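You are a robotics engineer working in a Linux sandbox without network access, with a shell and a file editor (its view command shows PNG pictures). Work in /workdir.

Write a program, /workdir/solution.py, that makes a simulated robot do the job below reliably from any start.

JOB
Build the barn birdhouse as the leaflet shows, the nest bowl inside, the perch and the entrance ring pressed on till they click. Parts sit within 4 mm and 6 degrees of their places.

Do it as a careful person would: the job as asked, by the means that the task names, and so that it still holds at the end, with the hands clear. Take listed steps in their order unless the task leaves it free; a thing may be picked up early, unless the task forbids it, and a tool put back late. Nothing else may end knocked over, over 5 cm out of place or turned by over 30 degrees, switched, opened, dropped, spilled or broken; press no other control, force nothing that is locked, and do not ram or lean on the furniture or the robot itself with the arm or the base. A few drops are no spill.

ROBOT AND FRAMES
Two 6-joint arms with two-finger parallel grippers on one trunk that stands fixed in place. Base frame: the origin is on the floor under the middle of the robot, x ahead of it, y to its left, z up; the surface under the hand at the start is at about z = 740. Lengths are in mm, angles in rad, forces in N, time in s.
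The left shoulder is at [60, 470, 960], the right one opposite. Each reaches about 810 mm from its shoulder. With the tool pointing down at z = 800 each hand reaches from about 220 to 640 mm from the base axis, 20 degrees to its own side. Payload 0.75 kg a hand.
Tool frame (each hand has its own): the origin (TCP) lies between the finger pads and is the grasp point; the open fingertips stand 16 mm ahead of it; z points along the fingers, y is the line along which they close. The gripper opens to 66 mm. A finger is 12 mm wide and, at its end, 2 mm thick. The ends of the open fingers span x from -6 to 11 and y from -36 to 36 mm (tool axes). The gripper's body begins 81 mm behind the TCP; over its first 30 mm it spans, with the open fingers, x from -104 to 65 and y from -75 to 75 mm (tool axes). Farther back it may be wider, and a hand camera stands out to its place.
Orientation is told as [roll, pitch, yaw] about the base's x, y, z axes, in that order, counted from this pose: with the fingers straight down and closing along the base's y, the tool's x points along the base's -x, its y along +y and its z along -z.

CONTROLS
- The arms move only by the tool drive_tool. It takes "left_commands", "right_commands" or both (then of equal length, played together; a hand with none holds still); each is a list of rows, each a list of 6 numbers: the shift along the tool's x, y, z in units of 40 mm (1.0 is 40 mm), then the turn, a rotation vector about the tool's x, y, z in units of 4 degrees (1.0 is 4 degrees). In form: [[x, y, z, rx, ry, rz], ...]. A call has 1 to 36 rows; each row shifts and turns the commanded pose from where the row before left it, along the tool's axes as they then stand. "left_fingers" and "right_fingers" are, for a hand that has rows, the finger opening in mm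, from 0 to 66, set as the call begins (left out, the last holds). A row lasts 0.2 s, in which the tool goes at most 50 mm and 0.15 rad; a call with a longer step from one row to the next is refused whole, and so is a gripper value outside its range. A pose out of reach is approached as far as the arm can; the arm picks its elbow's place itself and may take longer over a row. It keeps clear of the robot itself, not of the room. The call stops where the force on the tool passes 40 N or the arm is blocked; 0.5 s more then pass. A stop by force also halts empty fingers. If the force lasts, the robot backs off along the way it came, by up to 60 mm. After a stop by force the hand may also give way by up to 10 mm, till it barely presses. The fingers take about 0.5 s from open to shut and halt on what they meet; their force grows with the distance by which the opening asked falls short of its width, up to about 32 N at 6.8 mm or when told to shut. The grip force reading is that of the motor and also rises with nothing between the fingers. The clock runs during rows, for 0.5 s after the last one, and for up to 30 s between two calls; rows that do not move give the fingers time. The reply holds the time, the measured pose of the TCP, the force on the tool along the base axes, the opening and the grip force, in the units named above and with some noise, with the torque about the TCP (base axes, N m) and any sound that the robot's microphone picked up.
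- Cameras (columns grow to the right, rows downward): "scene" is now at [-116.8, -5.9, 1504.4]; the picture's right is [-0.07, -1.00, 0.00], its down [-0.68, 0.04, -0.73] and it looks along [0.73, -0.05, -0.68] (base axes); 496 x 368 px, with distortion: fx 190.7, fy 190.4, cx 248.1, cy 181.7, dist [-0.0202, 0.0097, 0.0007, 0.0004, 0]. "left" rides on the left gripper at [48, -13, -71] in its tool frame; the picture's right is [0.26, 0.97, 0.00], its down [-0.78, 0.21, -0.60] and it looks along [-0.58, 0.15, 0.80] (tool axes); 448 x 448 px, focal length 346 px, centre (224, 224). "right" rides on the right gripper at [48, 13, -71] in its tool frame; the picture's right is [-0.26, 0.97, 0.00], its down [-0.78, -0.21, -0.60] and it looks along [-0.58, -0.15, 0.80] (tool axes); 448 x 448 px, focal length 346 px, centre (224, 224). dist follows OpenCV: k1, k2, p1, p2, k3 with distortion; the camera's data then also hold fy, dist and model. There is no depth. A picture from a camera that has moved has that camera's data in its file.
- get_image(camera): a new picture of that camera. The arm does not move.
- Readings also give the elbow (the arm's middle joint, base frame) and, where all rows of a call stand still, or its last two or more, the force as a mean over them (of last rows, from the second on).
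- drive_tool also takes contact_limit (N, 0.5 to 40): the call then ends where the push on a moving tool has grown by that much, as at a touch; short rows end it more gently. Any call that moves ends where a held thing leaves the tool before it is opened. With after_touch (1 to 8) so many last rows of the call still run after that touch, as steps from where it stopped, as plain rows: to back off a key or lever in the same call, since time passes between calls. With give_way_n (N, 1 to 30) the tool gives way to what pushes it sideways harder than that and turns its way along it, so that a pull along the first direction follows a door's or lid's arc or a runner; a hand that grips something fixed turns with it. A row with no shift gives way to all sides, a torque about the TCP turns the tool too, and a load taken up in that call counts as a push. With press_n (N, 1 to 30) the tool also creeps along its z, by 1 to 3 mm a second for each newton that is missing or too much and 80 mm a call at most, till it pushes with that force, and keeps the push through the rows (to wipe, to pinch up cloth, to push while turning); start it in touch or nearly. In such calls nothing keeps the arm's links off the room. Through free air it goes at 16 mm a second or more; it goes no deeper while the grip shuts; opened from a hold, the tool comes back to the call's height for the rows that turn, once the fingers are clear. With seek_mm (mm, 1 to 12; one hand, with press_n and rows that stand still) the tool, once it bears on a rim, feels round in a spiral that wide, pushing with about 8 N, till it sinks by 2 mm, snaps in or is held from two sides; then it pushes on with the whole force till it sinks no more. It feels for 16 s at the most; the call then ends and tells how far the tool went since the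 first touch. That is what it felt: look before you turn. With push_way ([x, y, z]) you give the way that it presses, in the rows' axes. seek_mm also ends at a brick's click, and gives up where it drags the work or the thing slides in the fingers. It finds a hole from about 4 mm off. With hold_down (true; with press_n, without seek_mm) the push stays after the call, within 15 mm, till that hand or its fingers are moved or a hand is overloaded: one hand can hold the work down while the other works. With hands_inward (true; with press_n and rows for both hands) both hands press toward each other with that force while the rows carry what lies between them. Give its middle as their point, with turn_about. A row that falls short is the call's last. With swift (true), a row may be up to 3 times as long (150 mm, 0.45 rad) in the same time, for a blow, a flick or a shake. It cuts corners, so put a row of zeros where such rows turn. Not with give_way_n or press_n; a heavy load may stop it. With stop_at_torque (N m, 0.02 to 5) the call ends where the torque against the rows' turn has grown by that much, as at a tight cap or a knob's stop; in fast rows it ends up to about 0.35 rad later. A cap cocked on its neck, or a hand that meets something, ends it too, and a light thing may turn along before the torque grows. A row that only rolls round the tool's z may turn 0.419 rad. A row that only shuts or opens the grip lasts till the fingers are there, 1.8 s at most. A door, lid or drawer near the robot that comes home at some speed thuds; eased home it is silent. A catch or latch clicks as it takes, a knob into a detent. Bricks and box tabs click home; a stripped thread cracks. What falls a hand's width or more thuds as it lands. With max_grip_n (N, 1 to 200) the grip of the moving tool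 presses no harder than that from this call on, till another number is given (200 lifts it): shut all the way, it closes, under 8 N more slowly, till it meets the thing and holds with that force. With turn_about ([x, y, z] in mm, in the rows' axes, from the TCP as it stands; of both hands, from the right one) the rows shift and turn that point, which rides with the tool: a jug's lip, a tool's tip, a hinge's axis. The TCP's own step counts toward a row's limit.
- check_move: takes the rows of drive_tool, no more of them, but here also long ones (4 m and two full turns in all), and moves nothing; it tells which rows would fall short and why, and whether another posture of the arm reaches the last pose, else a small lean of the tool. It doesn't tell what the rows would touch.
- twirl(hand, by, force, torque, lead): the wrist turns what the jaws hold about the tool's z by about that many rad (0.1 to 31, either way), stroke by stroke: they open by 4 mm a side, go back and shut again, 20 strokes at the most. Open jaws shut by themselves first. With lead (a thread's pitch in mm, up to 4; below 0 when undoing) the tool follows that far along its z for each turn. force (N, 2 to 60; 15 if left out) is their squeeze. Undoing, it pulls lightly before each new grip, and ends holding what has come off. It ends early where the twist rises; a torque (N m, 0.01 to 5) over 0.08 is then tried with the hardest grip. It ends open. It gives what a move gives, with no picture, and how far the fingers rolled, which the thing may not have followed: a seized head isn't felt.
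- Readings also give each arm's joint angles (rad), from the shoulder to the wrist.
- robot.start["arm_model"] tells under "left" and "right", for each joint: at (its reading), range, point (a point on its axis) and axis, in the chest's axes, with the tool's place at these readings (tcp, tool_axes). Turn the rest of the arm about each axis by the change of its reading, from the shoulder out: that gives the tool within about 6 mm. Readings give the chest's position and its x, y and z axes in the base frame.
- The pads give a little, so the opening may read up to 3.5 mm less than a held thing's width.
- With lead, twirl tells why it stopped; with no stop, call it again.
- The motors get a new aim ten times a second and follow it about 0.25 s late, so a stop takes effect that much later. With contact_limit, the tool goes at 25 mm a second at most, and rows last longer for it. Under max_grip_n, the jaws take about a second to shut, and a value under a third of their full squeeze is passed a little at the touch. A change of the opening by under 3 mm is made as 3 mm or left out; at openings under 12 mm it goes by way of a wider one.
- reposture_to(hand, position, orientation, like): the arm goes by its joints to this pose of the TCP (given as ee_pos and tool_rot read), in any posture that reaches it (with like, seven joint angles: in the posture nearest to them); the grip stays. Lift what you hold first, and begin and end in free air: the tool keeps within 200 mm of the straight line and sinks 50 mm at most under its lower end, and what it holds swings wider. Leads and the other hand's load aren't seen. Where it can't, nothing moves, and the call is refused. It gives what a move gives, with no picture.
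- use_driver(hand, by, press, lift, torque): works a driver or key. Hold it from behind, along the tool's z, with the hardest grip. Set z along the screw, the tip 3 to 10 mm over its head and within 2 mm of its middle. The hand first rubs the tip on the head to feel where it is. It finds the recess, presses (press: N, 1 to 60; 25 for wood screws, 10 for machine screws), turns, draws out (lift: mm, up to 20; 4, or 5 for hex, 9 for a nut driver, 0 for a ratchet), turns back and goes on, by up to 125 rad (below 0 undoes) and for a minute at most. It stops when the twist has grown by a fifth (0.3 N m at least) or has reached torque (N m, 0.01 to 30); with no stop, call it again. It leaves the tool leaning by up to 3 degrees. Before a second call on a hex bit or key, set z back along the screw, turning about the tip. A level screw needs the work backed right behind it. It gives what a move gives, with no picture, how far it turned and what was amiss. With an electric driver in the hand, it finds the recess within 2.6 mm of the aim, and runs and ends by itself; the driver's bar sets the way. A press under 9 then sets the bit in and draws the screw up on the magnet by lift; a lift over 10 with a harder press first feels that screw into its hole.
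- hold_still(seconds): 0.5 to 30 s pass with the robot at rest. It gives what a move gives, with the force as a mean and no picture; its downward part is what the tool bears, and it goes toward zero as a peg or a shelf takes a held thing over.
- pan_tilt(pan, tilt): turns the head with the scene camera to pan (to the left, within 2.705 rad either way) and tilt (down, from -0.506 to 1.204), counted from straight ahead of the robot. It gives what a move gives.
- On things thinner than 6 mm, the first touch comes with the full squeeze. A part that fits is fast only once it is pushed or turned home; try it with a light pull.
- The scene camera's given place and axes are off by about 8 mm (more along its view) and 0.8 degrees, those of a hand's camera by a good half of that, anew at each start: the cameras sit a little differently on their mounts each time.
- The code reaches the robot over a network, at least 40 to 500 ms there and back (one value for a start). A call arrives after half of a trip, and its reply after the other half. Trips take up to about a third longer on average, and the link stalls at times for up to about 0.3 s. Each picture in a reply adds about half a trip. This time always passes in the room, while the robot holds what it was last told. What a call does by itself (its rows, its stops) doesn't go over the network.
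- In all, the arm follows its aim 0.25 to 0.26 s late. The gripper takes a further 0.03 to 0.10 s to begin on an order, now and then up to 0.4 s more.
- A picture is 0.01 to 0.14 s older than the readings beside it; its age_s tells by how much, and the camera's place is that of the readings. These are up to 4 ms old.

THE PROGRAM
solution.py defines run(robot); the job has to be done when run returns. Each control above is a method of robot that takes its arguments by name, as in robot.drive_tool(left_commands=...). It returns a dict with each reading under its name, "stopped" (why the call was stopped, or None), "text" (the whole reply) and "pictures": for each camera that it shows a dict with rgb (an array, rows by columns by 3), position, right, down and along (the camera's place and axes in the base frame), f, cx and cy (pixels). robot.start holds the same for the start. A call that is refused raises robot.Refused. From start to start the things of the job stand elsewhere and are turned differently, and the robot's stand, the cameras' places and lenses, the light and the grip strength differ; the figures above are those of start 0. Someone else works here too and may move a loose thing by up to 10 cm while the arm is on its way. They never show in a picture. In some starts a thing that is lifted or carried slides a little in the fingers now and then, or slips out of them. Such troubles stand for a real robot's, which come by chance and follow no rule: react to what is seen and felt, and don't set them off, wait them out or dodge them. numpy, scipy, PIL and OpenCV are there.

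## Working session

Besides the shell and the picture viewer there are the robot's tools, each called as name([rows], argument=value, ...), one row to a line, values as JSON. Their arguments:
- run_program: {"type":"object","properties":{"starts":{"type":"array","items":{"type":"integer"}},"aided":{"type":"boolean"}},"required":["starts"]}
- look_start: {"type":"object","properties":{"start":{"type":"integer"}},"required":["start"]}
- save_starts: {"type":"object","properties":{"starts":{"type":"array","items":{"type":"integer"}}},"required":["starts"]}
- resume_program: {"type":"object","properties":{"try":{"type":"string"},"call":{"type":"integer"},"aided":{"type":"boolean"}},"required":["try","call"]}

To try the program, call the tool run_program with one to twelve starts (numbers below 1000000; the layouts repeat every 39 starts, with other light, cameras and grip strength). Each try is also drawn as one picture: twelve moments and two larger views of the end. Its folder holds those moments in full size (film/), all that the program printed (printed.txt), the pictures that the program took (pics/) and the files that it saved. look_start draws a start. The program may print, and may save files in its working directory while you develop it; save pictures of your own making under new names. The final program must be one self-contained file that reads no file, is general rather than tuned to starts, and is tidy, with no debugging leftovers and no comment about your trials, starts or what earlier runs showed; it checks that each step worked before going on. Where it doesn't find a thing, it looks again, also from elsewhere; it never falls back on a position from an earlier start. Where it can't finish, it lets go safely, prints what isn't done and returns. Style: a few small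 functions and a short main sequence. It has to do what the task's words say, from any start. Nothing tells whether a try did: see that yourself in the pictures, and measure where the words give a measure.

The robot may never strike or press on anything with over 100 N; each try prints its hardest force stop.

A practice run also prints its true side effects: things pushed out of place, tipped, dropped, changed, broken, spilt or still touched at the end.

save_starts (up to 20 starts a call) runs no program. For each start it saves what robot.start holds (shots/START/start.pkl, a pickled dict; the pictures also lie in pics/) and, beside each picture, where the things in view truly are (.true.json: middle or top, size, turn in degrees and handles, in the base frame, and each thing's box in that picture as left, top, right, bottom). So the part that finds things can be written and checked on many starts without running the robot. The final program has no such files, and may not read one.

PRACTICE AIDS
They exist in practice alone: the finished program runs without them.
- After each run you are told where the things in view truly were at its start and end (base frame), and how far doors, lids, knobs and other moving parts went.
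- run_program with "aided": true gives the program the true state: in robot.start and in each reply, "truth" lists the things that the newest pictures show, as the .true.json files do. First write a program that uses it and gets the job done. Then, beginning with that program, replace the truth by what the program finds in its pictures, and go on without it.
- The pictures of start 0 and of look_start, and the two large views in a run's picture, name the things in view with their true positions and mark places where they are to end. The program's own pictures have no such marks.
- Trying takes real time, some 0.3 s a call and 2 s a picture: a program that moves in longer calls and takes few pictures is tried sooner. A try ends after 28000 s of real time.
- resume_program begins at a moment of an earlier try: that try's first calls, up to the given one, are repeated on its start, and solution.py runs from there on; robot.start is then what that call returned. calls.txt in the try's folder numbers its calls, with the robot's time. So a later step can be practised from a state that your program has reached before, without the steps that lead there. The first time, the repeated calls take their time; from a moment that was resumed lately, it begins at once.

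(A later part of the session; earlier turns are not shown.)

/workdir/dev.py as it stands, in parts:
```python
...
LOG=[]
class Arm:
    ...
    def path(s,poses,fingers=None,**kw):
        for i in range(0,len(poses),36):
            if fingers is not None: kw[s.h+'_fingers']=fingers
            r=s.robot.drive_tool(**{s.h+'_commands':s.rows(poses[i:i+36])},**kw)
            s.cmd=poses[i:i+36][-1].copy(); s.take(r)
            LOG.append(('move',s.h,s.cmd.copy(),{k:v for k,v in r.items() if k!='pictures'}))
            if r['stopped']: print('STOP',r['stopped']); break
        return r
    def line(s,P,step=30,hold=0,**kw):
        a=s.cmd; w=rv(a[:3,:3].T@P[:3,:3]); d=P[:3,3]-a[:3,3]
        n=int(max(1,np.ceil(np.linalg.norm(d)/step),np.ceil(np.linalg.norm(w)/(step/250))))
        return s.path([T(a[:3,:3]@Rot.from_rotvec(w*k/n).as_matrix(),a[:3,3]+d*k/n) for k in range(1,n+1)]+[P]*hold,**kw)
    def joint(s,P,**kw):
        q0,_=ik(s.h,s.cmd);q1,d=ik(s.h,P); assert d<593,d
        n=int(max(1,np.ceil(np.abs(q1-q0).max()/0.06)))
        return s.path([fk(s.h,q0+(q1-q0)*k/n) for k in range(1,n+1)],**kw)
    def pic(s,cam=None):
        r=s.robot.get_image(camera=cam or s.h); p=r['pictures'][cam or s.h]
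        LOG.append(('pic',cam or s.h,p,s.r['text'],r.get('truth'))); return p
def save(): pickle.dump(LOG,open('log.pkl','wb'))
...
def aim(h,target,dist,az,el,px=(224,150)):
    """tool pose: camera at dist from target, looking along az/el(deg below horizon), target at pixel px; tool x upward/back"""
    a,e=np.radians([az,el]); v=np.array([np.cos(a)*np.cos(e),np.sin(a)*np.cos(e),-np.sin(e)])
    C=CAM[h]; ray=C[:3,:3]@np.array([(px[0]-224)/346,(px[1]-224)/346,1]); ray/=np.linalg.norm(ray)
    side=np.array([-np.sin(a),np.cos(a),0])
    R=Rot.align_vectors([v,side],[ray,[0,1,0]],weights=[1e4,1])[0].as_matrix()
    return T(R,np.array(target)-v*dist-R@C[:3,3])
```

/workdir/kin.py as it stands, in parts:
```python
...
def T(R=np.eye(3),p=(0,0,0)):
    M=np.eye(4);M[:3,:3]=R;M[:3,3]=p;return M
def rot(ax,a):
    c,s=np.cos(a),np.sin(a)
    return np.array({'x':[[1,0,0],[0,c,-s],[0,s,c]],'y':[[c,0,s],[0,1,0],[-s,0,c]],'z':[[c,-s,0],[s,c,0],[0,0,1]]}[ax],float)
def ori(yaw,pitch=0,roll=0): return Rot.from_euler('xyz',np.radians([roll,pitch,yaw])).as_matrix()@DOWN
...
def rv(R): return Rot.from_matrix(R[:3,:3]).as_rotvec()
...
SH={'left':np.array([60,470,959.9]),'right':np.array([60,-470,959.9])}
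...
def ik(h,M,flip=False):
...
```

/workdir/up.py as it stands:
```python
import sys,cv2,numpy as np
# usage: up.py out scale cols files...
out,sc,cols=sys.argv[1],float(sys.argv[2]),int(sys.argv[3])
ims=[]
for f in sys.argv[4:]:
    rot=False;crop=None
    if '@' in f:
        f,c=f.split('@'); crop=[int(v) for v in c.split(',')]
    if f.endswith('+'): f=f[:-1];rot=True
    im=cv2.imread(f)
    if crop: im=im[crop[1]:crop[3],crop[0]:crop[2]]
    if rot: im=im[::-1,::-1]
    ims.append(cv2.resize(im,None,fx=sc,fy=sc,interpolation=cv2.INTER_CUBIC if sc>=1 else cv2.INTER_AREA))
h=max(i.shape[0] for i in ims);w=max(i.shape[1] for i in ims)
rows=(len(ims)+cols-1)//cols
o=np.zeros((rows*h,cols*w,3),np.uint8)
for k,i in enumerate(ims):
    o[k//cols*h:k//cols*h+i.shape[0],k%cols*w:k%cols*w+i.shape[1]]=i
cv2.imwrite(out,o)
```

run_program(starts=[0])

```text
start 0: the program ran to its end; ended at 135 s after 92 calls; force stops 0; side effects: none; picture: runs/005_start0/film.png
truly, at the start (base frame, mm): birdhouse floor middle [460.0, -33.0, 759.0], turned -103.0 degrees; nest bowl middle [372.0, -174.0, 763.0], turned 97.0 degrees; front gable middle [575.0, 160.0, 820.0], turned -90.0 degrees; flower gable middle [580.0, 305.0, 820.0], turned -90.0 degrees; window wall middle [480.0, 302.0, 804.0], turned -90.0 degrees; roof panel middle [580.0, -275.0, 783.0], turned -170.0 degrees; window wall middle [480.0, 158.0, 804.0], turned -90.0 degrees; roof panel middle [510.0, -275.0, 783.0], turned -170.0 degrees; ridge beam middle [334.0, 244.0, 765.0], turned -87.0 degrees; wooden cupola middle [340.0, 365.0, 763.0], turned -139.0 degrees; cupola roof middle [284.0, 101.0, 758.0], turned 177.0 degrees; rooster vane middle [425.0, -222.0, 772.0], turned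 -90.0 degrees; entrance ring middle [313.0, -350.0, 752.0], turned 109.0 degrees; wooden perch middle [385.0, -387.0, 752.0], turned -8.0 degrees; birdhouse project board middle [450.0, -20.0, 749.0], turned -90.0 degrees
truly, at the end (base frame, mm): birdhouse floor middle [460.0, -33.0, 759.0], turned -103.0 degrees; nest bowl middle [372.0, -174.0, 763.0], turned 97.0 degrees; front gable middle [575.0, 160.0, 820.0], turned -90.0 degrees; flower gable middle [580.0, 305.0, 820.0], turned -90.0 degrees; window wall middle [480.0, 302.0, 804.0], turned -90.0 degrees; roof panel middle [580.0, -275.0, 783.0], turned -170.0 degrees; window wall middle [480.0, 158.0, 804.0], turned -90.0 degrees; roof panel middle [510.0, -275.0, 783.0], turned -170.0 degrees; ridge beam middle [334.0, 244.0, 765.0], turned -87.0 degrees; wooden cupola middle [340.0, 365.0, 763.0], turned -139.0 degrees; cupola roof middle [284.0, 101.0, 758.0], turned 177.0 degrees; rooster vane middle [425.0, -222.0, 772.0], turned -90.0 degrees; entrance ring middle [313.0, -350.0, 752.0], turned 109.0 degrees; wooden perch middle [385.0, -387.0, 752.0], turned -8.0 degrees; birdhouse project board middle [450.0, -20.0, 749.0], turned -90.0 degrees; birdhouse leaflet middle [745.0, -21.0, 873.0], turned -88.0 degrees
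 err [ 0.5  0.9 -2.7] dq [-1.25 11.3  -9.18  4.3   5.86 -0.25] F [5.1 5.1 2.3]
right [ 380. -120.  928.] err [ 0.1  0.4 -2. ] dq [-1.54  9.11 -7.99  4.78  7.75 -0.67] F [4.4 3.9 2.1]
right [ 380. -120.  926.] err [ 0.1  0.7 -1.1] dq [-1.27  6.6  -7.    5.19  5.69 -0.53] F [4.2 5.1 1.4]
right [ 380. -120.  924.] err [ 0.2  0.9 -0.1] dq [-0.95  5.79 -9.15  4.71  7.75 -0.1 ] F [4.6 4.2 2.7]
right [ 380. -120.  930.] err [-0.9 -0.5 -7.1] dq [-1.3  12.23  4.51  4.87 -3.41 -0.51] F [-2.4 -3.2 -2.9]
right [ 380. -120.  930.] err [-0.9 -0.5 -6.9] dq [-1.3  12.05  4.13  4.87 -2.84 -0.51] F [-3.2 -4.7 -2.8]
right [344.1  -68.61 943.01] err [  0.4   -0.59 -10.81] dq [-1.76 25.91 -6.9   1.39  8.13 -2.67] F [6.2 8.8 0.5]
right [ 454.25 -178.31  962.17] err [-2.35  1.21  2.33] dq [  2.78 -11.43  11.57   5.14  -7.83  -0.71] F [-8.9 -4.5 -1.7]
right [379.02 -94.78 915.48] err [  0.18  -0.22 -12.28] dq [ -2.27  30.96 -10.15   4.67   8.14  -5.25] F [ 8.4  7.2 -0.5]
right [366.5  -93.13 955.76] err [ -1.1   -1.87 -15.66] dq [-2.18 26.51  9.26  3.75 -3.15 -2.85] F [ 0.3  0.7 -3.9]
right [ 405.76 -100.24  972.23] err [-0.96  0.14  4.17] dq [ -0.18 -10.84   4.67   4.41  -2.69  -0.53] F [-8.3 -7.8 -2.7]
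right [423.31 -91.34 940.19] err [-2.81 -1.06  4.11] dq [  0.28 -14.54  12.4    5.29   1.65   2.03] F [-8.6 -8.6 -1.7]
right [399.13 -64.65 965.57] err [ 0.97 -1.05  2.93] dq [-3.72 -4.5  -1.62  2.77  2.36 -6.19] F [-6.  -6.3 -1.4]
right [ 470.74 -127.15  913.07] err [-0.64  1.55 -0.77] dq [ 0.45  6.41 -8.    7.    6.43  0.68] F [0.1 0.8 0.5]
right [333.28 -59.62 956.67] err [  1.02   0.22 -12.07] dq [ -2.72  31.4  -11.71   3.57  10.39  -3.85] F [ 6.7 10.6  0.7]
right [360.19 -47.42 928.79] err [-3.09 -1.28  4.41] dq [  2.13 -16.69  12.93   3.99  -0.86  -9.66] F [-5.2 -7.6 -1. ]
right [ 503.12 -169.5   962.94] err [-2.32  0.7   2.06] dq [  0.16 -10.93  14.06   8.48  -4.94   2.51] F [-9.1 -4.8 -1. ]
right [ 386.55 -105.81  975.36] err [  0.45  -0.29 -12.66] dq [-4.7  27.83 -2.66  8.95  4.4  -9.54] F [8.7 9.6 1.9]
right [ 439.65 -116.64  893.49] err [-1.25  1.74  8.01] dq [  2.44 -12.03  -6.13   3.75  11.86   4.66] F [-0.1  1.4  3. ]
right [ 463.33 -116.38  899.83] err [-2.53  0.18  2.77] dq [ -0.03 -14.39  17.65   9.27  -8.52  -2.09] F [-9.8 -7.6 -1.5]
right [374.34 -58.18 953.38] err [ -0.14  -0.32 -15.58] dq [-3.44 29.83  0.8   8.64 -1.14 -7.12] F [8.8 9.9 0.9]
right [338.46 -57.34 971.31] err [  1.84   1.14 -13.01] dq [ -4.48  36.13 -16.55   7.07  11.35  -8.1 ] F [6.7 9.9 1.2]
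```

```bash
cd /workdir; head -42 runs/005_start0/printed.txt | cut -c7-; P=runs/005_start0/pics; python3 up.py v/a.png 1 4 $(ls $P/*right.png | tail -16 | head -12| sed 's/$/+/')
```

```text
 330.  330. 1000.] err [ 1.4 -2.  -2.3] dq [-3.01 15.66 -8.5  -1.07  3.56  1.24] F [ 6.4 -3.4  2.5]
[ 380. -120.  930.] err [-1.5  2.2  7.6] dq [  2.98 -15.79  -0.36   6.08  -0.54   3.5 ] F [1.1 1.  3.8]
[ 380. -120.  930.] err [-1.2  2.   6.5] dq [  2.23 -14.69   1.64   6.1   -3.62   2.72] F [0.2 0.9 3.4]
[ 380. -120.  930.] err [-1.2  2.   6.5] dq [  2.23 -14.69   1.64   6.1   -3.62   2.72] F [-0.3  0.5  4.2]
[ 381. -120.  930.] err [-1.3  1.5  5.9] dq [  1.26 -14.47   3.37   7.1   -3.78   1.53] F [-2.6 -3.4  1. ]
[ 382. -120.  930.] err [-2.3  1.2  4.6] dq [  3.31 -14.9    8.52   4.84  -6.23   3.13] F [-4.8 -3.6  0. ]
[ 383. -120.  930.] err [-2.   1.   3.6] dq [  2.15 -12.66   8.33   5.83  -6.5    1.74] F [-7.  -6.4 -1.2]
[ 384. -120.  930.] err [-2.2  0.6  3.9] dq [  2.26 -15.62  12.16   4.9   -9.13   2.08] F [-8.3 -7.  -1.9]
[ 386. -120.  930.] err [-3.   0.9  3.4] dq [  3.9  -16.34  15.12   4.91 -11.36   3.71] F [-7.1 -7.2 -1.1]
[ 388. -120.  930.] err [-2.3  1.1  3.9] dq [  3.07 -14.65  10.71   4.96  -8.62   2.9 ] F [-7.1 -6.9 -1.6]
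[ 390. -120.  930.] err [-1.8  0.3  3. ] dq [  1.14 -14.78  14.07   4.99 -11.84   2.96] F [-7.  -6.9 -1.9]
[ 392. -120.  930.] err [-2.1  1.1  3.4] dq [  2.72 -13.84  11.21   5.01  -9.91   4.56] F [-7.2 -7.5 -1.8]
[ 390. -120.  930.] err [-0.1  1.2  3.4] dq [-0.15 -8.77  2.84  5.   -6.61  1.69] F [-1.4 -1.3  0.5]
[ 388. -120.  930.] err [1.5 1.6 3.4] dq [-2.02 -3.92 -5.15  5.02 -3.47 -2.18] F [-0.3 -0.1  1.5]
[ 386. -120.  930.] err [1.  0.7 0.6] dq [-2.75  0.19 -2.36  5.49 -2.79 -2.02] F [3.4 2.4 1.8]
[ 384. -120.  930.] err [1.3 1.8 0.3] dq [ -1.29   5.79 -10.52   4.58   2.45  -0.33] F [3.3 2.3 1.1]
[ 382. -120.  930.] err [ 0.3  0.5 -3. ] dq [-2.23  9.48 -5.2   6.09  2.8  -2.66] F [4.9 4.8 1.3]
[ 380. -120.  930.] err [ 0.7  1.1 -4.2] dq [ -1.86  15.45 -10.81   5.73   6.    -1.22] F [5.5 5.1 1.2]
[ 378. -120.  930.] err [ 0.6 -0.2 -7. ] dq [-3.43 18.48 -6.01  5.4   3.99 -2.78] F [7.1 6.6 1.6]
[ 376. -120.  930.] err [  0.1  -0.8 -10.1] dq [-3.23 23.66 -3.63  4.71  3.58 -2.48] F [7.1 8.6 0.1]
[ 374. -120.  930.] err [  0.   -0.5 -12. ] dq [-2.54 28.48 -4.81  4.44  3.51 -1.77] F [ 8.   7.1 -0.3]
[ 380. -120.  930.] err [ -3.6  -1.6 -11.2] dq [ 1.04 15.44 13.59  5.62 -3.64  1.53] F [-1.1 -1.4 -3.7]
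[ 380. -119.  930.] err [-2.4 -1.6 -9.7] dq [-0.4  12.45 13.19  4.57 -6.49  0.42] F [-2.1 -1.9 -3.6]
[ 380. -118.  930.] err [-1.4 -1.4 -7.6] dq [-2.19 10.46  9.13  5.86 -4.48 -1.65] F [-3.1 -3.1 -4.3]
[ 380. -117.  930.] err [-1.2 -2.2 -7. ] dq [-3.24  7.1  12.54  4.9  -6.31 -2.45] F [-2.1 -2.3 -2.9]
[ 380. -116.  930.] err [-1.1 -1.5 -5.1] dq [-2.36  4.25 10.61  4.83 -6.02 -1.52] F [-3.  -3.8 -3.1]
[ 380. -114.  930.] err [-0.8 -1.7 -2.7] dq [-3.25 -0.24  9.7   5.21 -4.21 -2.46] F [-4.3 -5.1 -1.8]
[ 380. -112.  930.] err [-0.7 -0.9  0.2] dq [-2.   -5.77  8.82  4.54 -5.41 -1.03] F [-6.1 -6.4 -2.1]
[ 380. -110.  930.] err [-0.7 -1.2  1.9] dq [ -2.54 -10.51  10.82   4.88  -6.27  -1.64] F [-5.8 -7.6 -2.2]
[ 380. -108.  930.] err [-0.4 -0.9  3.3] dq [ -2.9  -12.12   8.72   5.69  -5.29  -2.17] F [-6.6 -8.8 -0.5]
[ 380. -110.  930.] err [-0.4  1.2  3.4] dq [-0.02 -6.68 -0.6   5.68 -1.4   0.72] F [-0.5 -2.5  0. ]
[ 380. -112.  930.] err [-1.   2.3  2.4] dq [ 2.78 -2.5  -4.09  4.86  0.62  3.7 ] F [2.3 2.8 2.2]
[ 380. -114.  930.] err [-1.2  2.2  0.6] dq [ 2.87  2.92 -6.85  5.09  4.67  5.74] F [3.2 4.7 1.7]
[ 380. -116.  930.] err [-1.4  1.6 -2.4] dq [ 2.64  8.45 -5.61  4.38  5.09  4.65] F [3.8 5.7 1.5]
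[ 380. -118.  930.] err [-1.8  2.3 -4.8] dq [ 4.41 13.91 -6.28  4.02  3.89  6.47] F [5.2 6.4 1.1]
[ 380. -120.  930.] err [-1.7  2.1 -7.2] dq [ 3.6  18.57 -5.56  4.99  2.54  4.37] F [5.8 7.6 1.5]
[ 380. -122.  930.] err [-1.9  1.9 -9.2] dq [ 3.42 23.15 -6.03  5.51  3.8   4.01] F [ 6.   7.1 -0.1]
[ 380. -124.  930.] err [ -2.    1.8 -11.1] dq [ 3.99 28.78 -8.52  4.19  6.96  4.84] F [6.7 8.3 0.7]
[ 380. -126.  930.] err [ -2.3   1.4 -10.5] dq [ 3.93 26.5  -6.72  4.11  7.44  4.79] F [ 6.8  8.6 -0.2]
[ 380. -120.  930.] err [-1.1 -1.7 -7.8] dq [-2.91 11.56  8.08  5.37 -3.17 -2.26] F [-3.2 -3.2 -3.5]
[ 380. -120.  931.] err [-1.  -1.5 -8.3] dq [-2.78 12.69  7.93  5.37 -4.16 -2.12] F [-2.3 -3.3 -2.4]
[ 380. -120.  932.] err [-1.1 -1.6 -8.3] dq [-2.76 12.15  8.83  5.36 -4.51 -2.1 ] F [-2.2 -2.6 -3.4]
```

View /workdir/v/a.png

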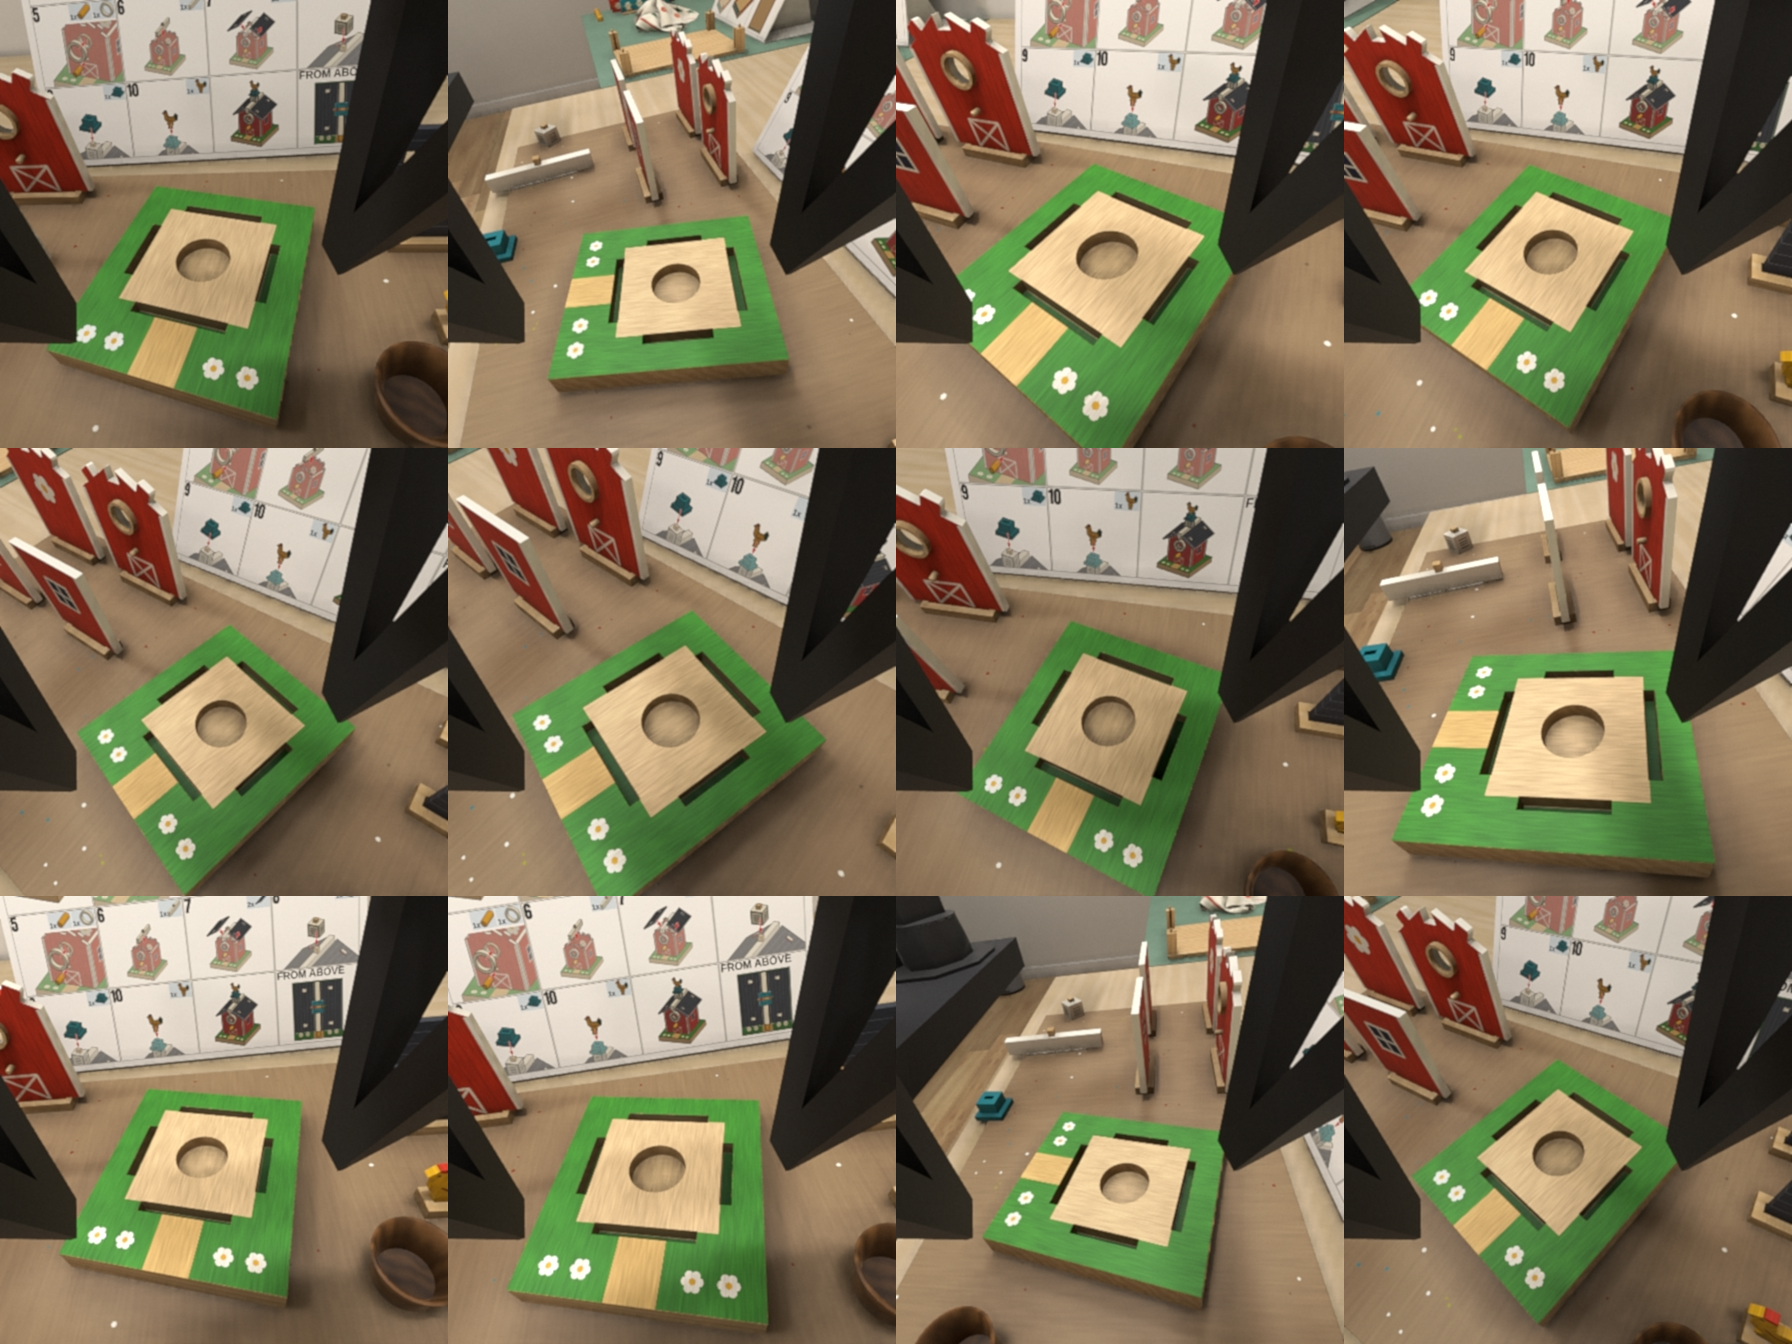

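```bash
cd /workdir
cat > t1.py <<'E'
import pickle,cv2,numpy as np
from dev import *
L=pickle.load(open('runs/005_start0/log.pkl','rb'))
pics=[l[2] for l in L if l[0]=='pic']
im=pics[9]['rgb']
c=np.array([[1293-448-0,0]])
pts=np.array([[510-448,1291-896],[768-448,1322-896],[759-448,1101-896],[591-448,1097-896]],float)
pts=447-pts
W=np.array([[-80,-90],[80,-90],[80,90],[-80,90]],float)
k=6
H=cv2.getPerspectiveTransform(np.float32(pts),np.float32((W*[1,-1]+[90,100])*k))
o=cv2.warpPerspective(im,H,(180*k,200*k),flags=cv2.INTER_CUBIC)
for x in range(-80,81,10):
    cv2.line(o,((x+90)*k,0),((x+90)*k,200*k),(255,255,255),1); cv2.putText(o,str(x),((x+90)*k,15),0,.5,(0,0,255))
for y in range(-90,91,10):
    cv2.line(o,(0,(100-y)*k),(180*k,(100-y)*k),(255,255,255),1); cv2.putText(o,str(y),(0,(100-y)*k),0,.5,(0,0,255))
cv2.imwrite('v/a.png',o[...,::-1])
E
python3 t1.py
```

```text
(no output)
```

View /workdir/v/a.png

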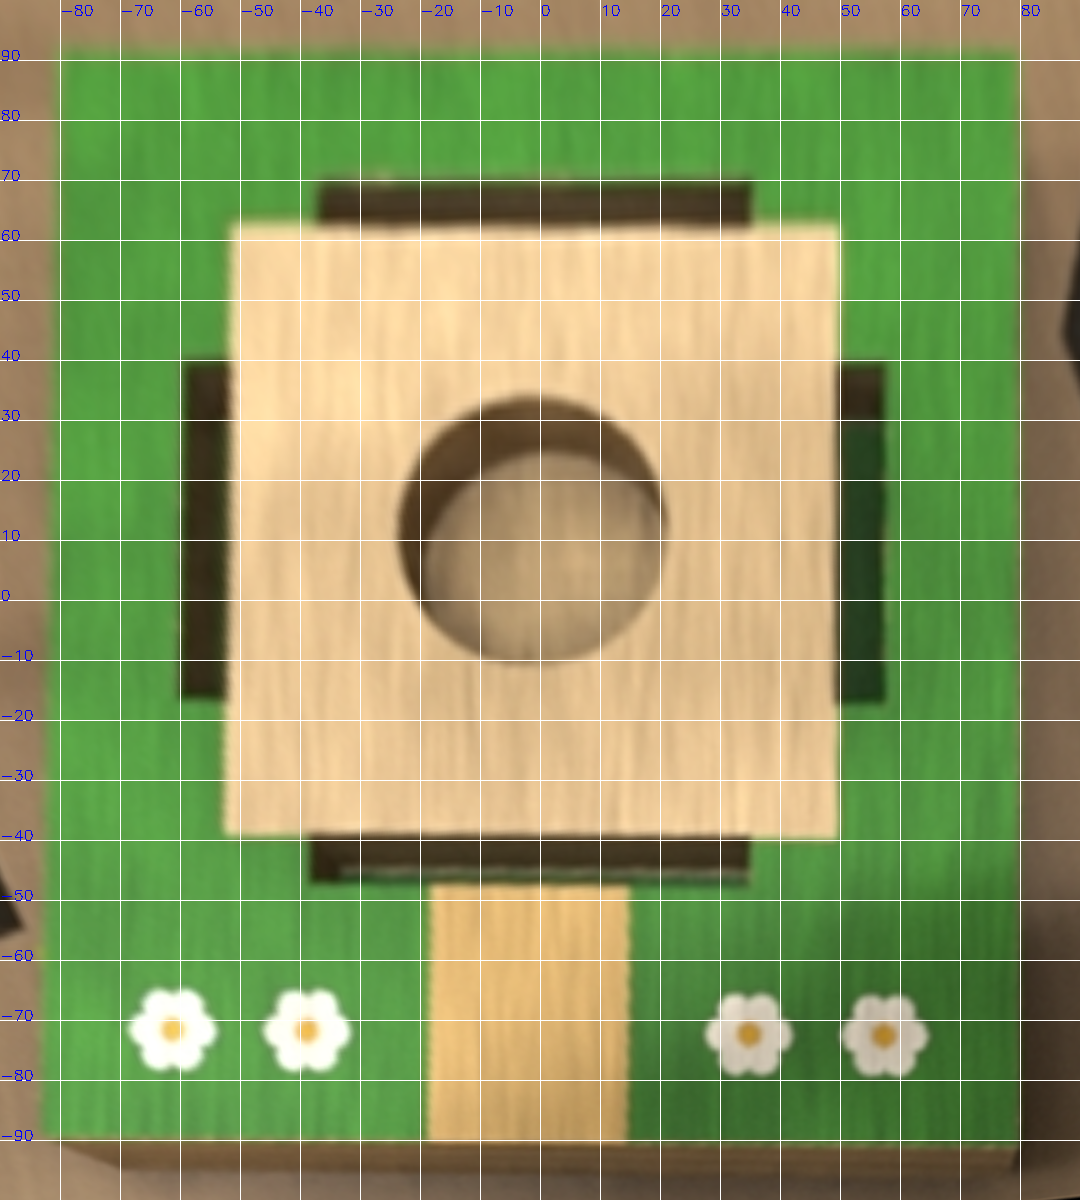

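```bash
cd /workdir; cat > vis0.py <<'E'
"""dev measuring tools: shapes, rendering, plain edge fit"""
import cv2,numpy as np
from kin import *
from scipy.optimize import least_squares
inv=np.linalg.inv
def ap(M,p): return np.asarray(p,float)@M[:3,:3].T+M[:3,3]
def ex(d): return T(Rot.from_rotvec(d[3:6]).as_matrix(),d[:3])
def lg(M): return np.r_[M[:3,3],rv(M)]
def rect(w,h,x=0,y=0): return np.array([[-w,-h],[w,-h],[w,h],[-w,h]])/2+[x,y]
def circ(r,x=0,y=0,n=32):
    a=np.arange(n)*2*np.pi/n; return np.c_[x+r*np.cos(a),y+r*np.sin(a)]
def at(o,z): return np.c_[o,np.full(len(o),float(z))]
class Shape:
    def __init__(s): s.faces=[];s.edges=[]
    def face(s,loops,col,M=np.eye(4),lines=True):
        loops=[ap(M,l) for l in loops]; s.faces.append((loops,col))
        if lines:
            for l in loops: s.edges+=[(a,b,None) for a,b in zip(l,np.roll(l,-1,0))]
    def wall(s,a,b,col,M=np.eye(4)):
        a,b=ap(M,a),ap(M,b); n=len(a)
        for i in range(n):
            j=(i+1)%n; s.faces.append(([np.array([a[i],a[j],b[j],b[i]])],col))
            u,v=a[i]-a[i-1],a[j]-a[i]; smooth=u@v>0.9*np.linalg.norm(u)*np.linalg.norm(v)
            nn=np.cross(u+v,b[i]-a[i])
            s.edges.append((a[i],b[i],nn/np.linalg.norm(nn) if smooth else None))
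    def prism(s,o,z0,z1,col,side=None,M=np.eye(4),holes=(),top=None):
        top=o if top is None else top
        s.face([at(o,z0)]+[at(h,z0) for h in holes],col,M); s.face([at(top,z1)]+[at(h,z1) for h in holes],col,M)
        s.wall(at(o,z0),at(top,z1),side or col,M)
        for h in holes: s.wall(at(h,z0),at(h,z1),side or col,M)
        return s
    def samples(s,counts=None,step=2.5):
        if counts is None: counts=[max(1,int(np.linalg.norm(b-a)/step)) for a,b,_ in s.edges]
        P=[];D=[];N=[]
        for (a,b,n),k in zip(s.edges,counts):
            P.append(a+np.outer((np.arange(k)+.5)/k,b-a)); D.append(np.tile((b-a)/np.linalg.norm(b-a),(k,1))); N.append(np.tile(np.zeros(3) if n is None else n,(k,1)))
        return np.vstack(P),np.vstack(D),np.vstack(N),counts
F,C0=345.8,223.5
def proj(p): return p[...,:2]/p[...,2:]*F+C0
def cam(p): 
    R=np.c_[p['right'],p['down'],p['along']]; return T(Rot.from_matrix(R).as_matrix(),p['position'])
def render(items):
    Z=np.zeros((448,448),np.float32); I=np.full((448,448),-1,np.int16); cols=[]
    for sh,M in items:
        for loops,col in sh.faces:
            L=[ap(M,l) for l in loops]
            if L[0][:,2].min()<5: continue
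            uv=[proj(l) for l in L]; lo=np.maximum(np.floor(uv[0].min(0)),0).astype(int); hi=np.minimum(np.ceil(uv[0].max(0))+1,448).astype(int)
            if (hi<=lo).any(): continue
            n=np.cross(L[0],np.roll(L[0],-1,0)).sum(0); d=n@L[0][0]
            if abs(d)<1e-6: continue
            m=np.zeros((hi-lo)[::-1],np.uint8); cv2.fillPoly(m,[np.int32((u-lo)*16) for u in uv],1,shift=4)
            w=(n[0]*(np.arange(lo[0],hi[0])-C0)[None]/F+n[1]*(np.arange(lo[1],hi[1])-C0)[:,None]/F+n[2])/d
            w=np.clip(w,1/L[0][:,2].max(),1/L[0][:,2].min())
            z=Z[lo[1]:hi[1],lo[0]:hi[0]]; k=(m>0)&(w>z); z[k]=w[k]; I[lo[1]:hi[1],lo[0]:hi[0]][k]=len(cols); cols.append(col)
    return Z,I,cols
def visible(P,D,N,M,Z,mask=None):
    p=ap(M,P); uv=proj(p); ok=(p[:,2]>5)&(uv>3).all(1)&(uv<444).all(1)
    ij=np.clip(np.round(uv).astype(int),0,447); Zm=cv2.erode(Z,np.ones((3,3),np.uint8))
    ok&=Zm[ij[:,1],ij[:,0]]<1/np.maximum(p[:,2]-0.7,1)
    ok&=np.abs(((N@M[:3,:3].T)*p).sum(1))/np.linalg.norm(p,axis=1)<0.1
    if mask is not None: ok&=~mask[ij[:,1],ij[:,0]]
    t=proj(ap(M,P+D*.1))-uv; l=np.linalg.norm(t,axis=1); ok&=l>0.02; t/=l[:,None]+1e-9
    return ok,uv,np.c_[-t[:,1],t[:,0]]
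def search(img,uv,n,R,thr=6):
    ts=np.arange(-R-1,R+1.01,.5); pr=0
    for o in (-1,0,1):
        xy=(uv[:,None]+n[:,None]*ts[None,:,None]+o*n[:,None,::-1]*[1,-1]).astype(np.float32)
        pr=pr+cv2.remap(img,xy[...,0],xy[...,1],cv2.INTER_CUBIC,borderMode=cv2.BORDER_REPLICATE)/3
    g=np.linalg.norm(pr[:,2:]-pr[:,:-2],axis=2); t=ts[1:-1]
    pk=(g[:,1:-1]>=g[:,2:])&(g[:,1:-1]>g[:,:-2]); sc=pk*np.minimum(g[:,1:-1],40)*np.exp(-.5*(t[1:-1]/(R*.6))**2)
    k=sc.argmax(1)+1; i=np.arange(len(k)); a,b,c=g[i,k-1],g[i,k],g[i,k+1]
    return t[k]+.25*(a-c)/np.minimum(a-2*b+c,-1e-6),(sc.max(1)>0)&(b>thr)
def fingermask(rgb):
    m=(cv2.blur(rgb,(3,3)).max(2)<48).astype(np.uint8); m=cv2.morphologyEx(m,cv2.MORPH_OPEN,np.ones((9,9),np.uint8))
    n,l=cv2.connectedComponents(m); keep=np.unique(np.r_[l[-1],l[200:,0],l[200:,-1]]); m=np.isin(l,keep[keep>0]).astype(np.uint8)
    return cv2.dilate(m,np.ones((9,9),np.uint8))>0
def corr(p,sh,M,R,S=None,others=(),mask=True):
    P,D,N,_=S or sh.samples()
    if 'f32' not in p: p['f32']=p['rgb'].astype(np.float32); p['fm']=fingermask(p['rgb'])
    ok,uv,n=visible(P,D,N,M,render([(sh,M)]+list(others))[0],p['fm'] if mask else None)
    idx=np.where(ok)[0]; t,g=search(p['f32'],uv[idx],n[idx],R); idx=idx[g]
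    return idx,uv[idx]+n[idx]*t[g][:,None],n[idx]
def fit(p,sh,M,Rs=(20,12,6,3,2),prior=None,mask=True):
    S=sh.samples();M0=M
    for R in Rs:
        idx,q,n=corr(p,sh,M,R,S,mask=mask)
        def f(d):
            r=((proj(ap(M@ex(d),S[0][idx]))-q)*n).sum(1)
            return r if prior is None else np.r_[r,lg(inv(M0)@M@ex(d))/prior]
        o=least_squares(f,np.zeros(6),loss='cauchy',f_scale=max(R/6,.3),x_scale=[1,1,1,.01,.01,.01]); M=M@ex(o.x)
    return M,np.median(np.abs(o.fun)),len(idx)
def bundle(pics,Ms,make,par,free,Rs=(4,3,2,2),mask=True):
    par=dict(par);Ms=list(Ms)
    for R in Rs:
        sh=make(**par);S=sh.samples();cs=[corr(p,sh,M,R,S,mask=mask) for p,M in zip(pics,Ms)]
        x0=np.array([par[k] for k in free],float)
        B=np.stack([(make(**{**par,k:par[k]+.01}).samples(S[3])[0]-S[0])/.01 for k in free],-1)
        def f(x):
            P=S[0]+B@x[:len(free)]
            return np.concatenate([((proj(ap(M@ex(x[len(free)+6*i:][:6]),P[idx]))-q)*n).sum(1) for i,(M,(idx,q,n)) in enumerate(zip(Ms,cs))]+[x[:len(free)]*.2])
        o=least_squares(f,np.zeros(len(free)+6*len(Ms)),loss='cauchy',f_scale=max(R/6,.3),x_scale='jac',max_nfev=15)
        par.update(zip(free,(x0+o.x[:len(free)]).round(2).tolist())); Ms=[M@ex(o.x[len(free)+6*i:][:6]) for i,M in enumerate(Ms)]
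    print({k:par[k] for k in free},'med',np.median(np.abs(o.fun)).round(3)); return par,Ms
def draw(p,items,k=2,rot180=True,crop=None):
    im=cv2.resize(p['rgb'][...,::-1],None,fx=k,fy=k,interpolation=cv2.INTER_CUBIC); Z=render(items)[0]
    for sh,M in items:
        P,D,N,_=sh.samples(step=1.5); ok,uv,_=visible(P,D,N,M,Z)
        for u in uv[ok]: cv2.circle(im,tuple(np.int32(((u+.5)*k-.5)*16)),12,(255,255,0),-1,shift=4)
    if crop is not None: im=im[crop[1]*k:crop[3]*k,crop[0]*k:crop[2]*k]
    return im[::-1,::-1] if rot180 else im
def montage(ims,cols,out='v/a.png'):
    h=max(i.shape[0] for i in ims);w=max(i.shape[1] for i in ims); o=np.zeros((-(-len(ims)//cols)*h,cols*w,3),np.uint8)
    for k,i in enumerate(ims): o[k//cols*h:k//cols*h+i.shape[0],k%cols*w:k%cols*w+i.shape[1]]=i
    cv2.imwrite(out,o)
def floor(cy=10,iw=100,ih=100,gl=72,gw=8.6,wl=56,ww=8.6,r=22,pw=32,gy=54,wx=54,dep=14,hd=14,W=160,H=180):
    s=Shape(); slots=[rect(gl,gw,0,cy+k*gy) for k in(-1,1)]+[rect(ww,wl,k*wx,cy) for k in(-1,1)]
    s.face([at(rect(W,H),0)]+[at(o,0) for o in slots+[circ(r,0,cy)]],'green'); s.wall(at(rect(W,H),0),at(rect(W,H),-26),'wood'); s.face([at(rect(W,H),-26)],'wood')
    for o in slots: s.wall(at(o,0),at(o,-dep),'dark'); s.face([at(o,-dep)],'dark')
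    s.wall(at(circ(r,0,cy),0),at(circ(r,0,cy),-hd),'dark'); s.face([at(circ(r,0,cy),-hd)],'wood')
    s.face([at(rect(iw,ih,0,cy),.1),at(circ(r,0,cy),.1)],'wood'); a=cy-gy-gw/2
    s.face([at(rect(pw,90+a,0,(a-90)/2),.1)],'wood')
    return s
FP=dict(cy=10,iw=100,ih=100,gl=72,gw=8.6,wl=56,ww=8.6,r=22,pw=32,gy=54,wx=54,dep=14,hd=14,W=160,H=180)
E
cat > t1.py <<'E'
import pickle
from dev import *
from vis0 import *
L=pickle.load(open('runs/005_start0/log.pkl','rb'))
pics=[l[2] for l in L if l[0]=='pic']
W=T(rot('z',np.radians(-103)),[460,-33,772])
Ms=[]
t=time.time()
for p in pics:
    M,e,n=fit(p,floor(),inv(cam(p))@W,Rs=(30,25,20,12,6,3,2)); Ms.append(M)
    d=lg(inv(cam(p))@W@inv(M)); print(d[:3],np.degrees(d[3:]),round(e,2),n)
print(time.time()-t)
montage([draw(p,[(floor(),M)],1) for p,M in zip(pics,Ms)],4)
pickle.dump(Ms,open('v/Ms5.pkl','wb'))
E
python3 t1.py
```

```text
[-3.76  5.43  7.2 ] [ 0.68 -0.99 -1.08] 0.36 995
[-4.02  1.92  6.31] [ 0.34  0.18 -0.29] 0.25 979
[-5.43  2.29  7.23] [ 0.38 -0.42 -0.82] 0.31 861
[-5.6   4.51  6.99] [ 0.73 -0.44 -0.91] 0.33 932
[-4.91  2.83  5.97] [ 0.57 -0.42 -0.75] 0.28 1011
[-5.47  2.52  6.1 ] [ 0.58 -0.25 -0.6 ] 0.31 990
[-5.35  1.32  6.42] [ 0.1  -0.6  -0.91] 0.29 959
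[-4.37  1.9   6.1 ] [ 0.33  0.27 -0.23] 0.33 926
[ 10.28 -16.57  -2.64] [-3.01 -3.32 -2.81] 0.49 754
[-4.4   4.02  7.33] [ 0.22 -0.9  -0.95] 0.33 979
[-3.05  2.21  6.25] [ 0.22  0.17 -0.23] 0.32 1000
[-5.08  3.88  6.06] [ 0.7  -0.43 -0.81] 0.31 959
[-4.5   1.98  6.41] [ 0.46  0.05 -0.41] 0.34 901
[-4.56  2.14  6.31] [ 0.39  0.22 -0.26] 0.35 938
[-4.9   3.39  6.96] [ 0.33 -0.75 -0.91] 0.33 967
[-5.35  3.8   7.31] [ 0.26 -0.72 -0.94] 0.32 969
4.394784688949585
```

```bash
cd /workdir; cat > t1.py <<'E'
import pickle
from dev import *
from vis0 import *
L=pickle.load(open('runs/005_start0/log.pkl','rb'))
pics=[l[2] for l in L if l[0]=='pic']
Ms=pickle.load(open('v/Ms5.pkl','rb'))
del pics[8],Ms[8]
par,Ms=bundle(pics,Ms,floor,FP,[k for k in FP if k not in('W',)])
W=T(rot('z',np.radians(-103)),[460,-33,772])
for p,M in zip(pics,Ms):
    d=lg(inv(cam(p))@W@inv(M)); print(d[:3],np.degrees(d[3:]))
montage([draw(p,[(floor(**par),M)],3,crop=(60,0,400,300)) for p,M in list(zip(pics,Ms))[6:8]],2)
E
time python3 t1.py
```

```text
{'cy': 10.15, 'iw': 100.7, 'ih': 100.21, 'gl': 72.13, 'gw': 8.2, 'wl': 56.13, 'ww': 8.07, 'r': 22.38, 'pw': 32.81, 'gy': 54.08, 'wx': 54.05, 'dep': 11.72, 'hd': 12.58, 'H': 179.84} med 0.174
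[-5.21  4.76  7.27] [ 0.53 -0.73 -0.98]
[-4.79  1.51  6.35] [ 0.28  0.3  -0.26]
[-5.68  2.85  7.14] [ 0.48 -0.39 -0.75]
[-5.98  4.47  6.94] [ 0.71 -0.4  -0.83]
[-5.9   3.43  6.01] [ 0.67 -0.27 -0.66]
[-6.18  2.88  6.09] [ 0.63 -0.12 -0.55]
[-5.91  2.75  6.42] [ 0.35 -0.52 -0.82]
[-4.57  1.47  6.05] [ 0.22  0.3  -0.23]
[-4.9   4.49  7.44] [ 0.29 -0.8  -0.97]
[-4.8   1.32  6.13] [ 0.07  0.44 -0.16]
[-5.74  4.02  6.17] [ 0.73 -0.33 -0.73]
[-4.92  2.01  6.35] [ 0.46  0.12 -0.39]
[-4.75  1.79  6.26] [ 0.29  0.24 -0.27]
[-5.31  4.09  6.91] [ 0.45 -0.68 -0.89]
[-5.07  4.65  7.1 ] [ 0.4  -0.78 -0.96]
real	0m13.482s
user	0m20.061s
sys	0m0.479s
```

View /workdir/v/a.png

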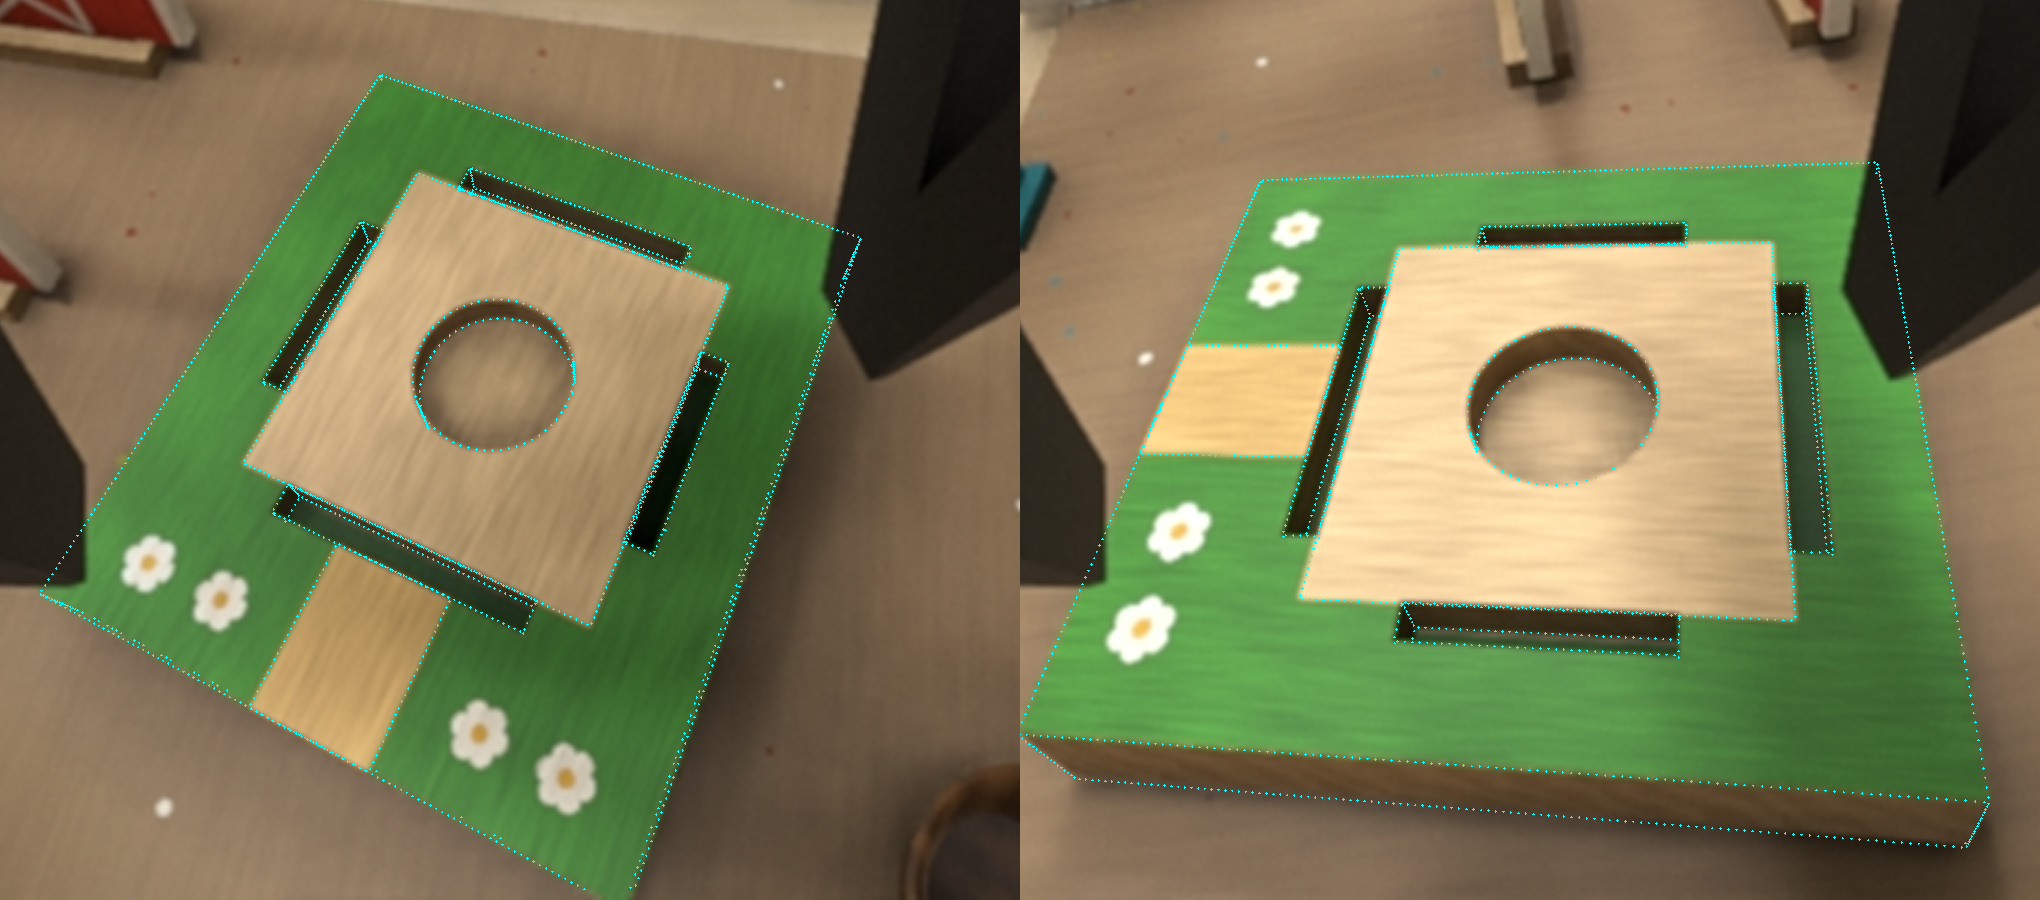

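```bash
cd /workdir; cat >> dev.py <<'E'
def settle(A,P,n=2):
    for i in range(n):
        Q=A.cmd.copy(); Q[:3,3]+=P[:3,3]-A.pose[:3,3]; A.line(Q)
def near(A,yaws,p,pitch=0):
    best=None
    for y in yaws:
        for lean in (0,10,20,30):
            d=np.array(p)[:2]-SH[A.h][:2]; d/=np.linalg.norm(d)
            R=ori(y); ax=R[:,1]*np.sign(np.cross([0,0,-1],[*d,0])@R[:,1]+1e-9)
            P=T(Rot.from_rotvec(ax*np.radians(lean)).as_matrix()@R,p); Q=P.copy(); Q[2,3]+=70
            q,dd=ik(A.h,Q); c=abs(q[5])+lean*.1+100*(dd>585)
            if best is None or c<best[0]: best=(c,P)
    return best[1]
E
cat > solution.py <<'E'
import sys; sys.path.insert(0,'/workdir')
from dev import *
def run(robot):
    L,R=Arm(robot,'left'),Arm(robot,'right')
    tr={}
    for t in robot.start['truth']: tr.setdefault(t['name'],[]).append(t)
    def inspect(A,B,name,dz,yaws,L_,dist,dy=0,k=0,drop=None,op=50):
        t=tr[name][k]; p=np.array(t['centre']); p[2]=t['foot_top_z'][1]-dz; p[1]+=dy
        s=1 if A.h=='left' else -1
        B.joint(T(ori(0),[300,-s*220,1050]))
        P=near(A,[t['yaw']*(name not in('roof panel',))+y for y in yaws],p); U=P.copy(); U[2,3]+=70
        H=U.copy(); H[2,3]=1000; H[:2,3]=.7*H[:2,3]+.3*SH[A.h][:2]
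        A.joint(H,fingers=op); A.joint(U); settle(A,U,1); A.pic(); 
        Q=A.cmd.copy(); Q[2,3]-=55; A.line(Q); settle(A,P,2); A.path([A.cmd]*4,fingers=0); print(name,A.width,A.pose[:3,3]-p)
        A.line(U); A.joint(H); A.pic()
        c=np.array([330,s*20,980])
        for yaw in (0,-s*45,-s*90):
            A.joint(T(ori(yaw),c+[0,0,L_])); B.joint(aim(B.h,c,dist,s*75,5,px=(224,170))); B.pic()
        A.joint(T(rot('x',-s*1.3)@ori(0),c+[0,s*L_,0])); B.pic()
        B.joint(T(ori(0),[300,-s*220,1050]))
        A.joint(T(ori(0),[drop[0],drop[1],1000])); A.line(T(ori(0),[drop[0],drop[1],765+2*L_])); A.path([A.cmd]*3,fingers=66); A.line(T(ori(0),[drop[0],drop[1],1000]))
        LOG.append(('name',name)); save()
    inspect(L,R,'wooden cupola',16,[0,90,180,270],0,130,drop=(330,520))
    inspect(L,R,'cupola roof',12,[0,90,180,270],0,130,drop=(330,580))
    inspect(L,R,'ridge beam',18,[90,270],0,170,drop=(330,460),dy=0)
    inspect(L,R,'window wall',10,[0,180],50,190,drop=(480,500))
    inspect(L,R,'front gable',22,[0,180],55,210,drop=(480,620))
    inspect(R,L,'rooster vane',18,[0,180],10,130,drop=(330,-500))
    inspect(R,L,'nest bowl',14,[0,45,90,135,180,270],0,150,drop=(400,-500),op=66)
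    inspect(R,L,'entrance ring',-6,[0,45,90,135,180,270],12,130,drop=(470,-500),op=66)
    inspect(R,L,'roof panel',10,[90,270],25,190,k=1,drop=(380,-600))
E
```

```text
(no output)
```

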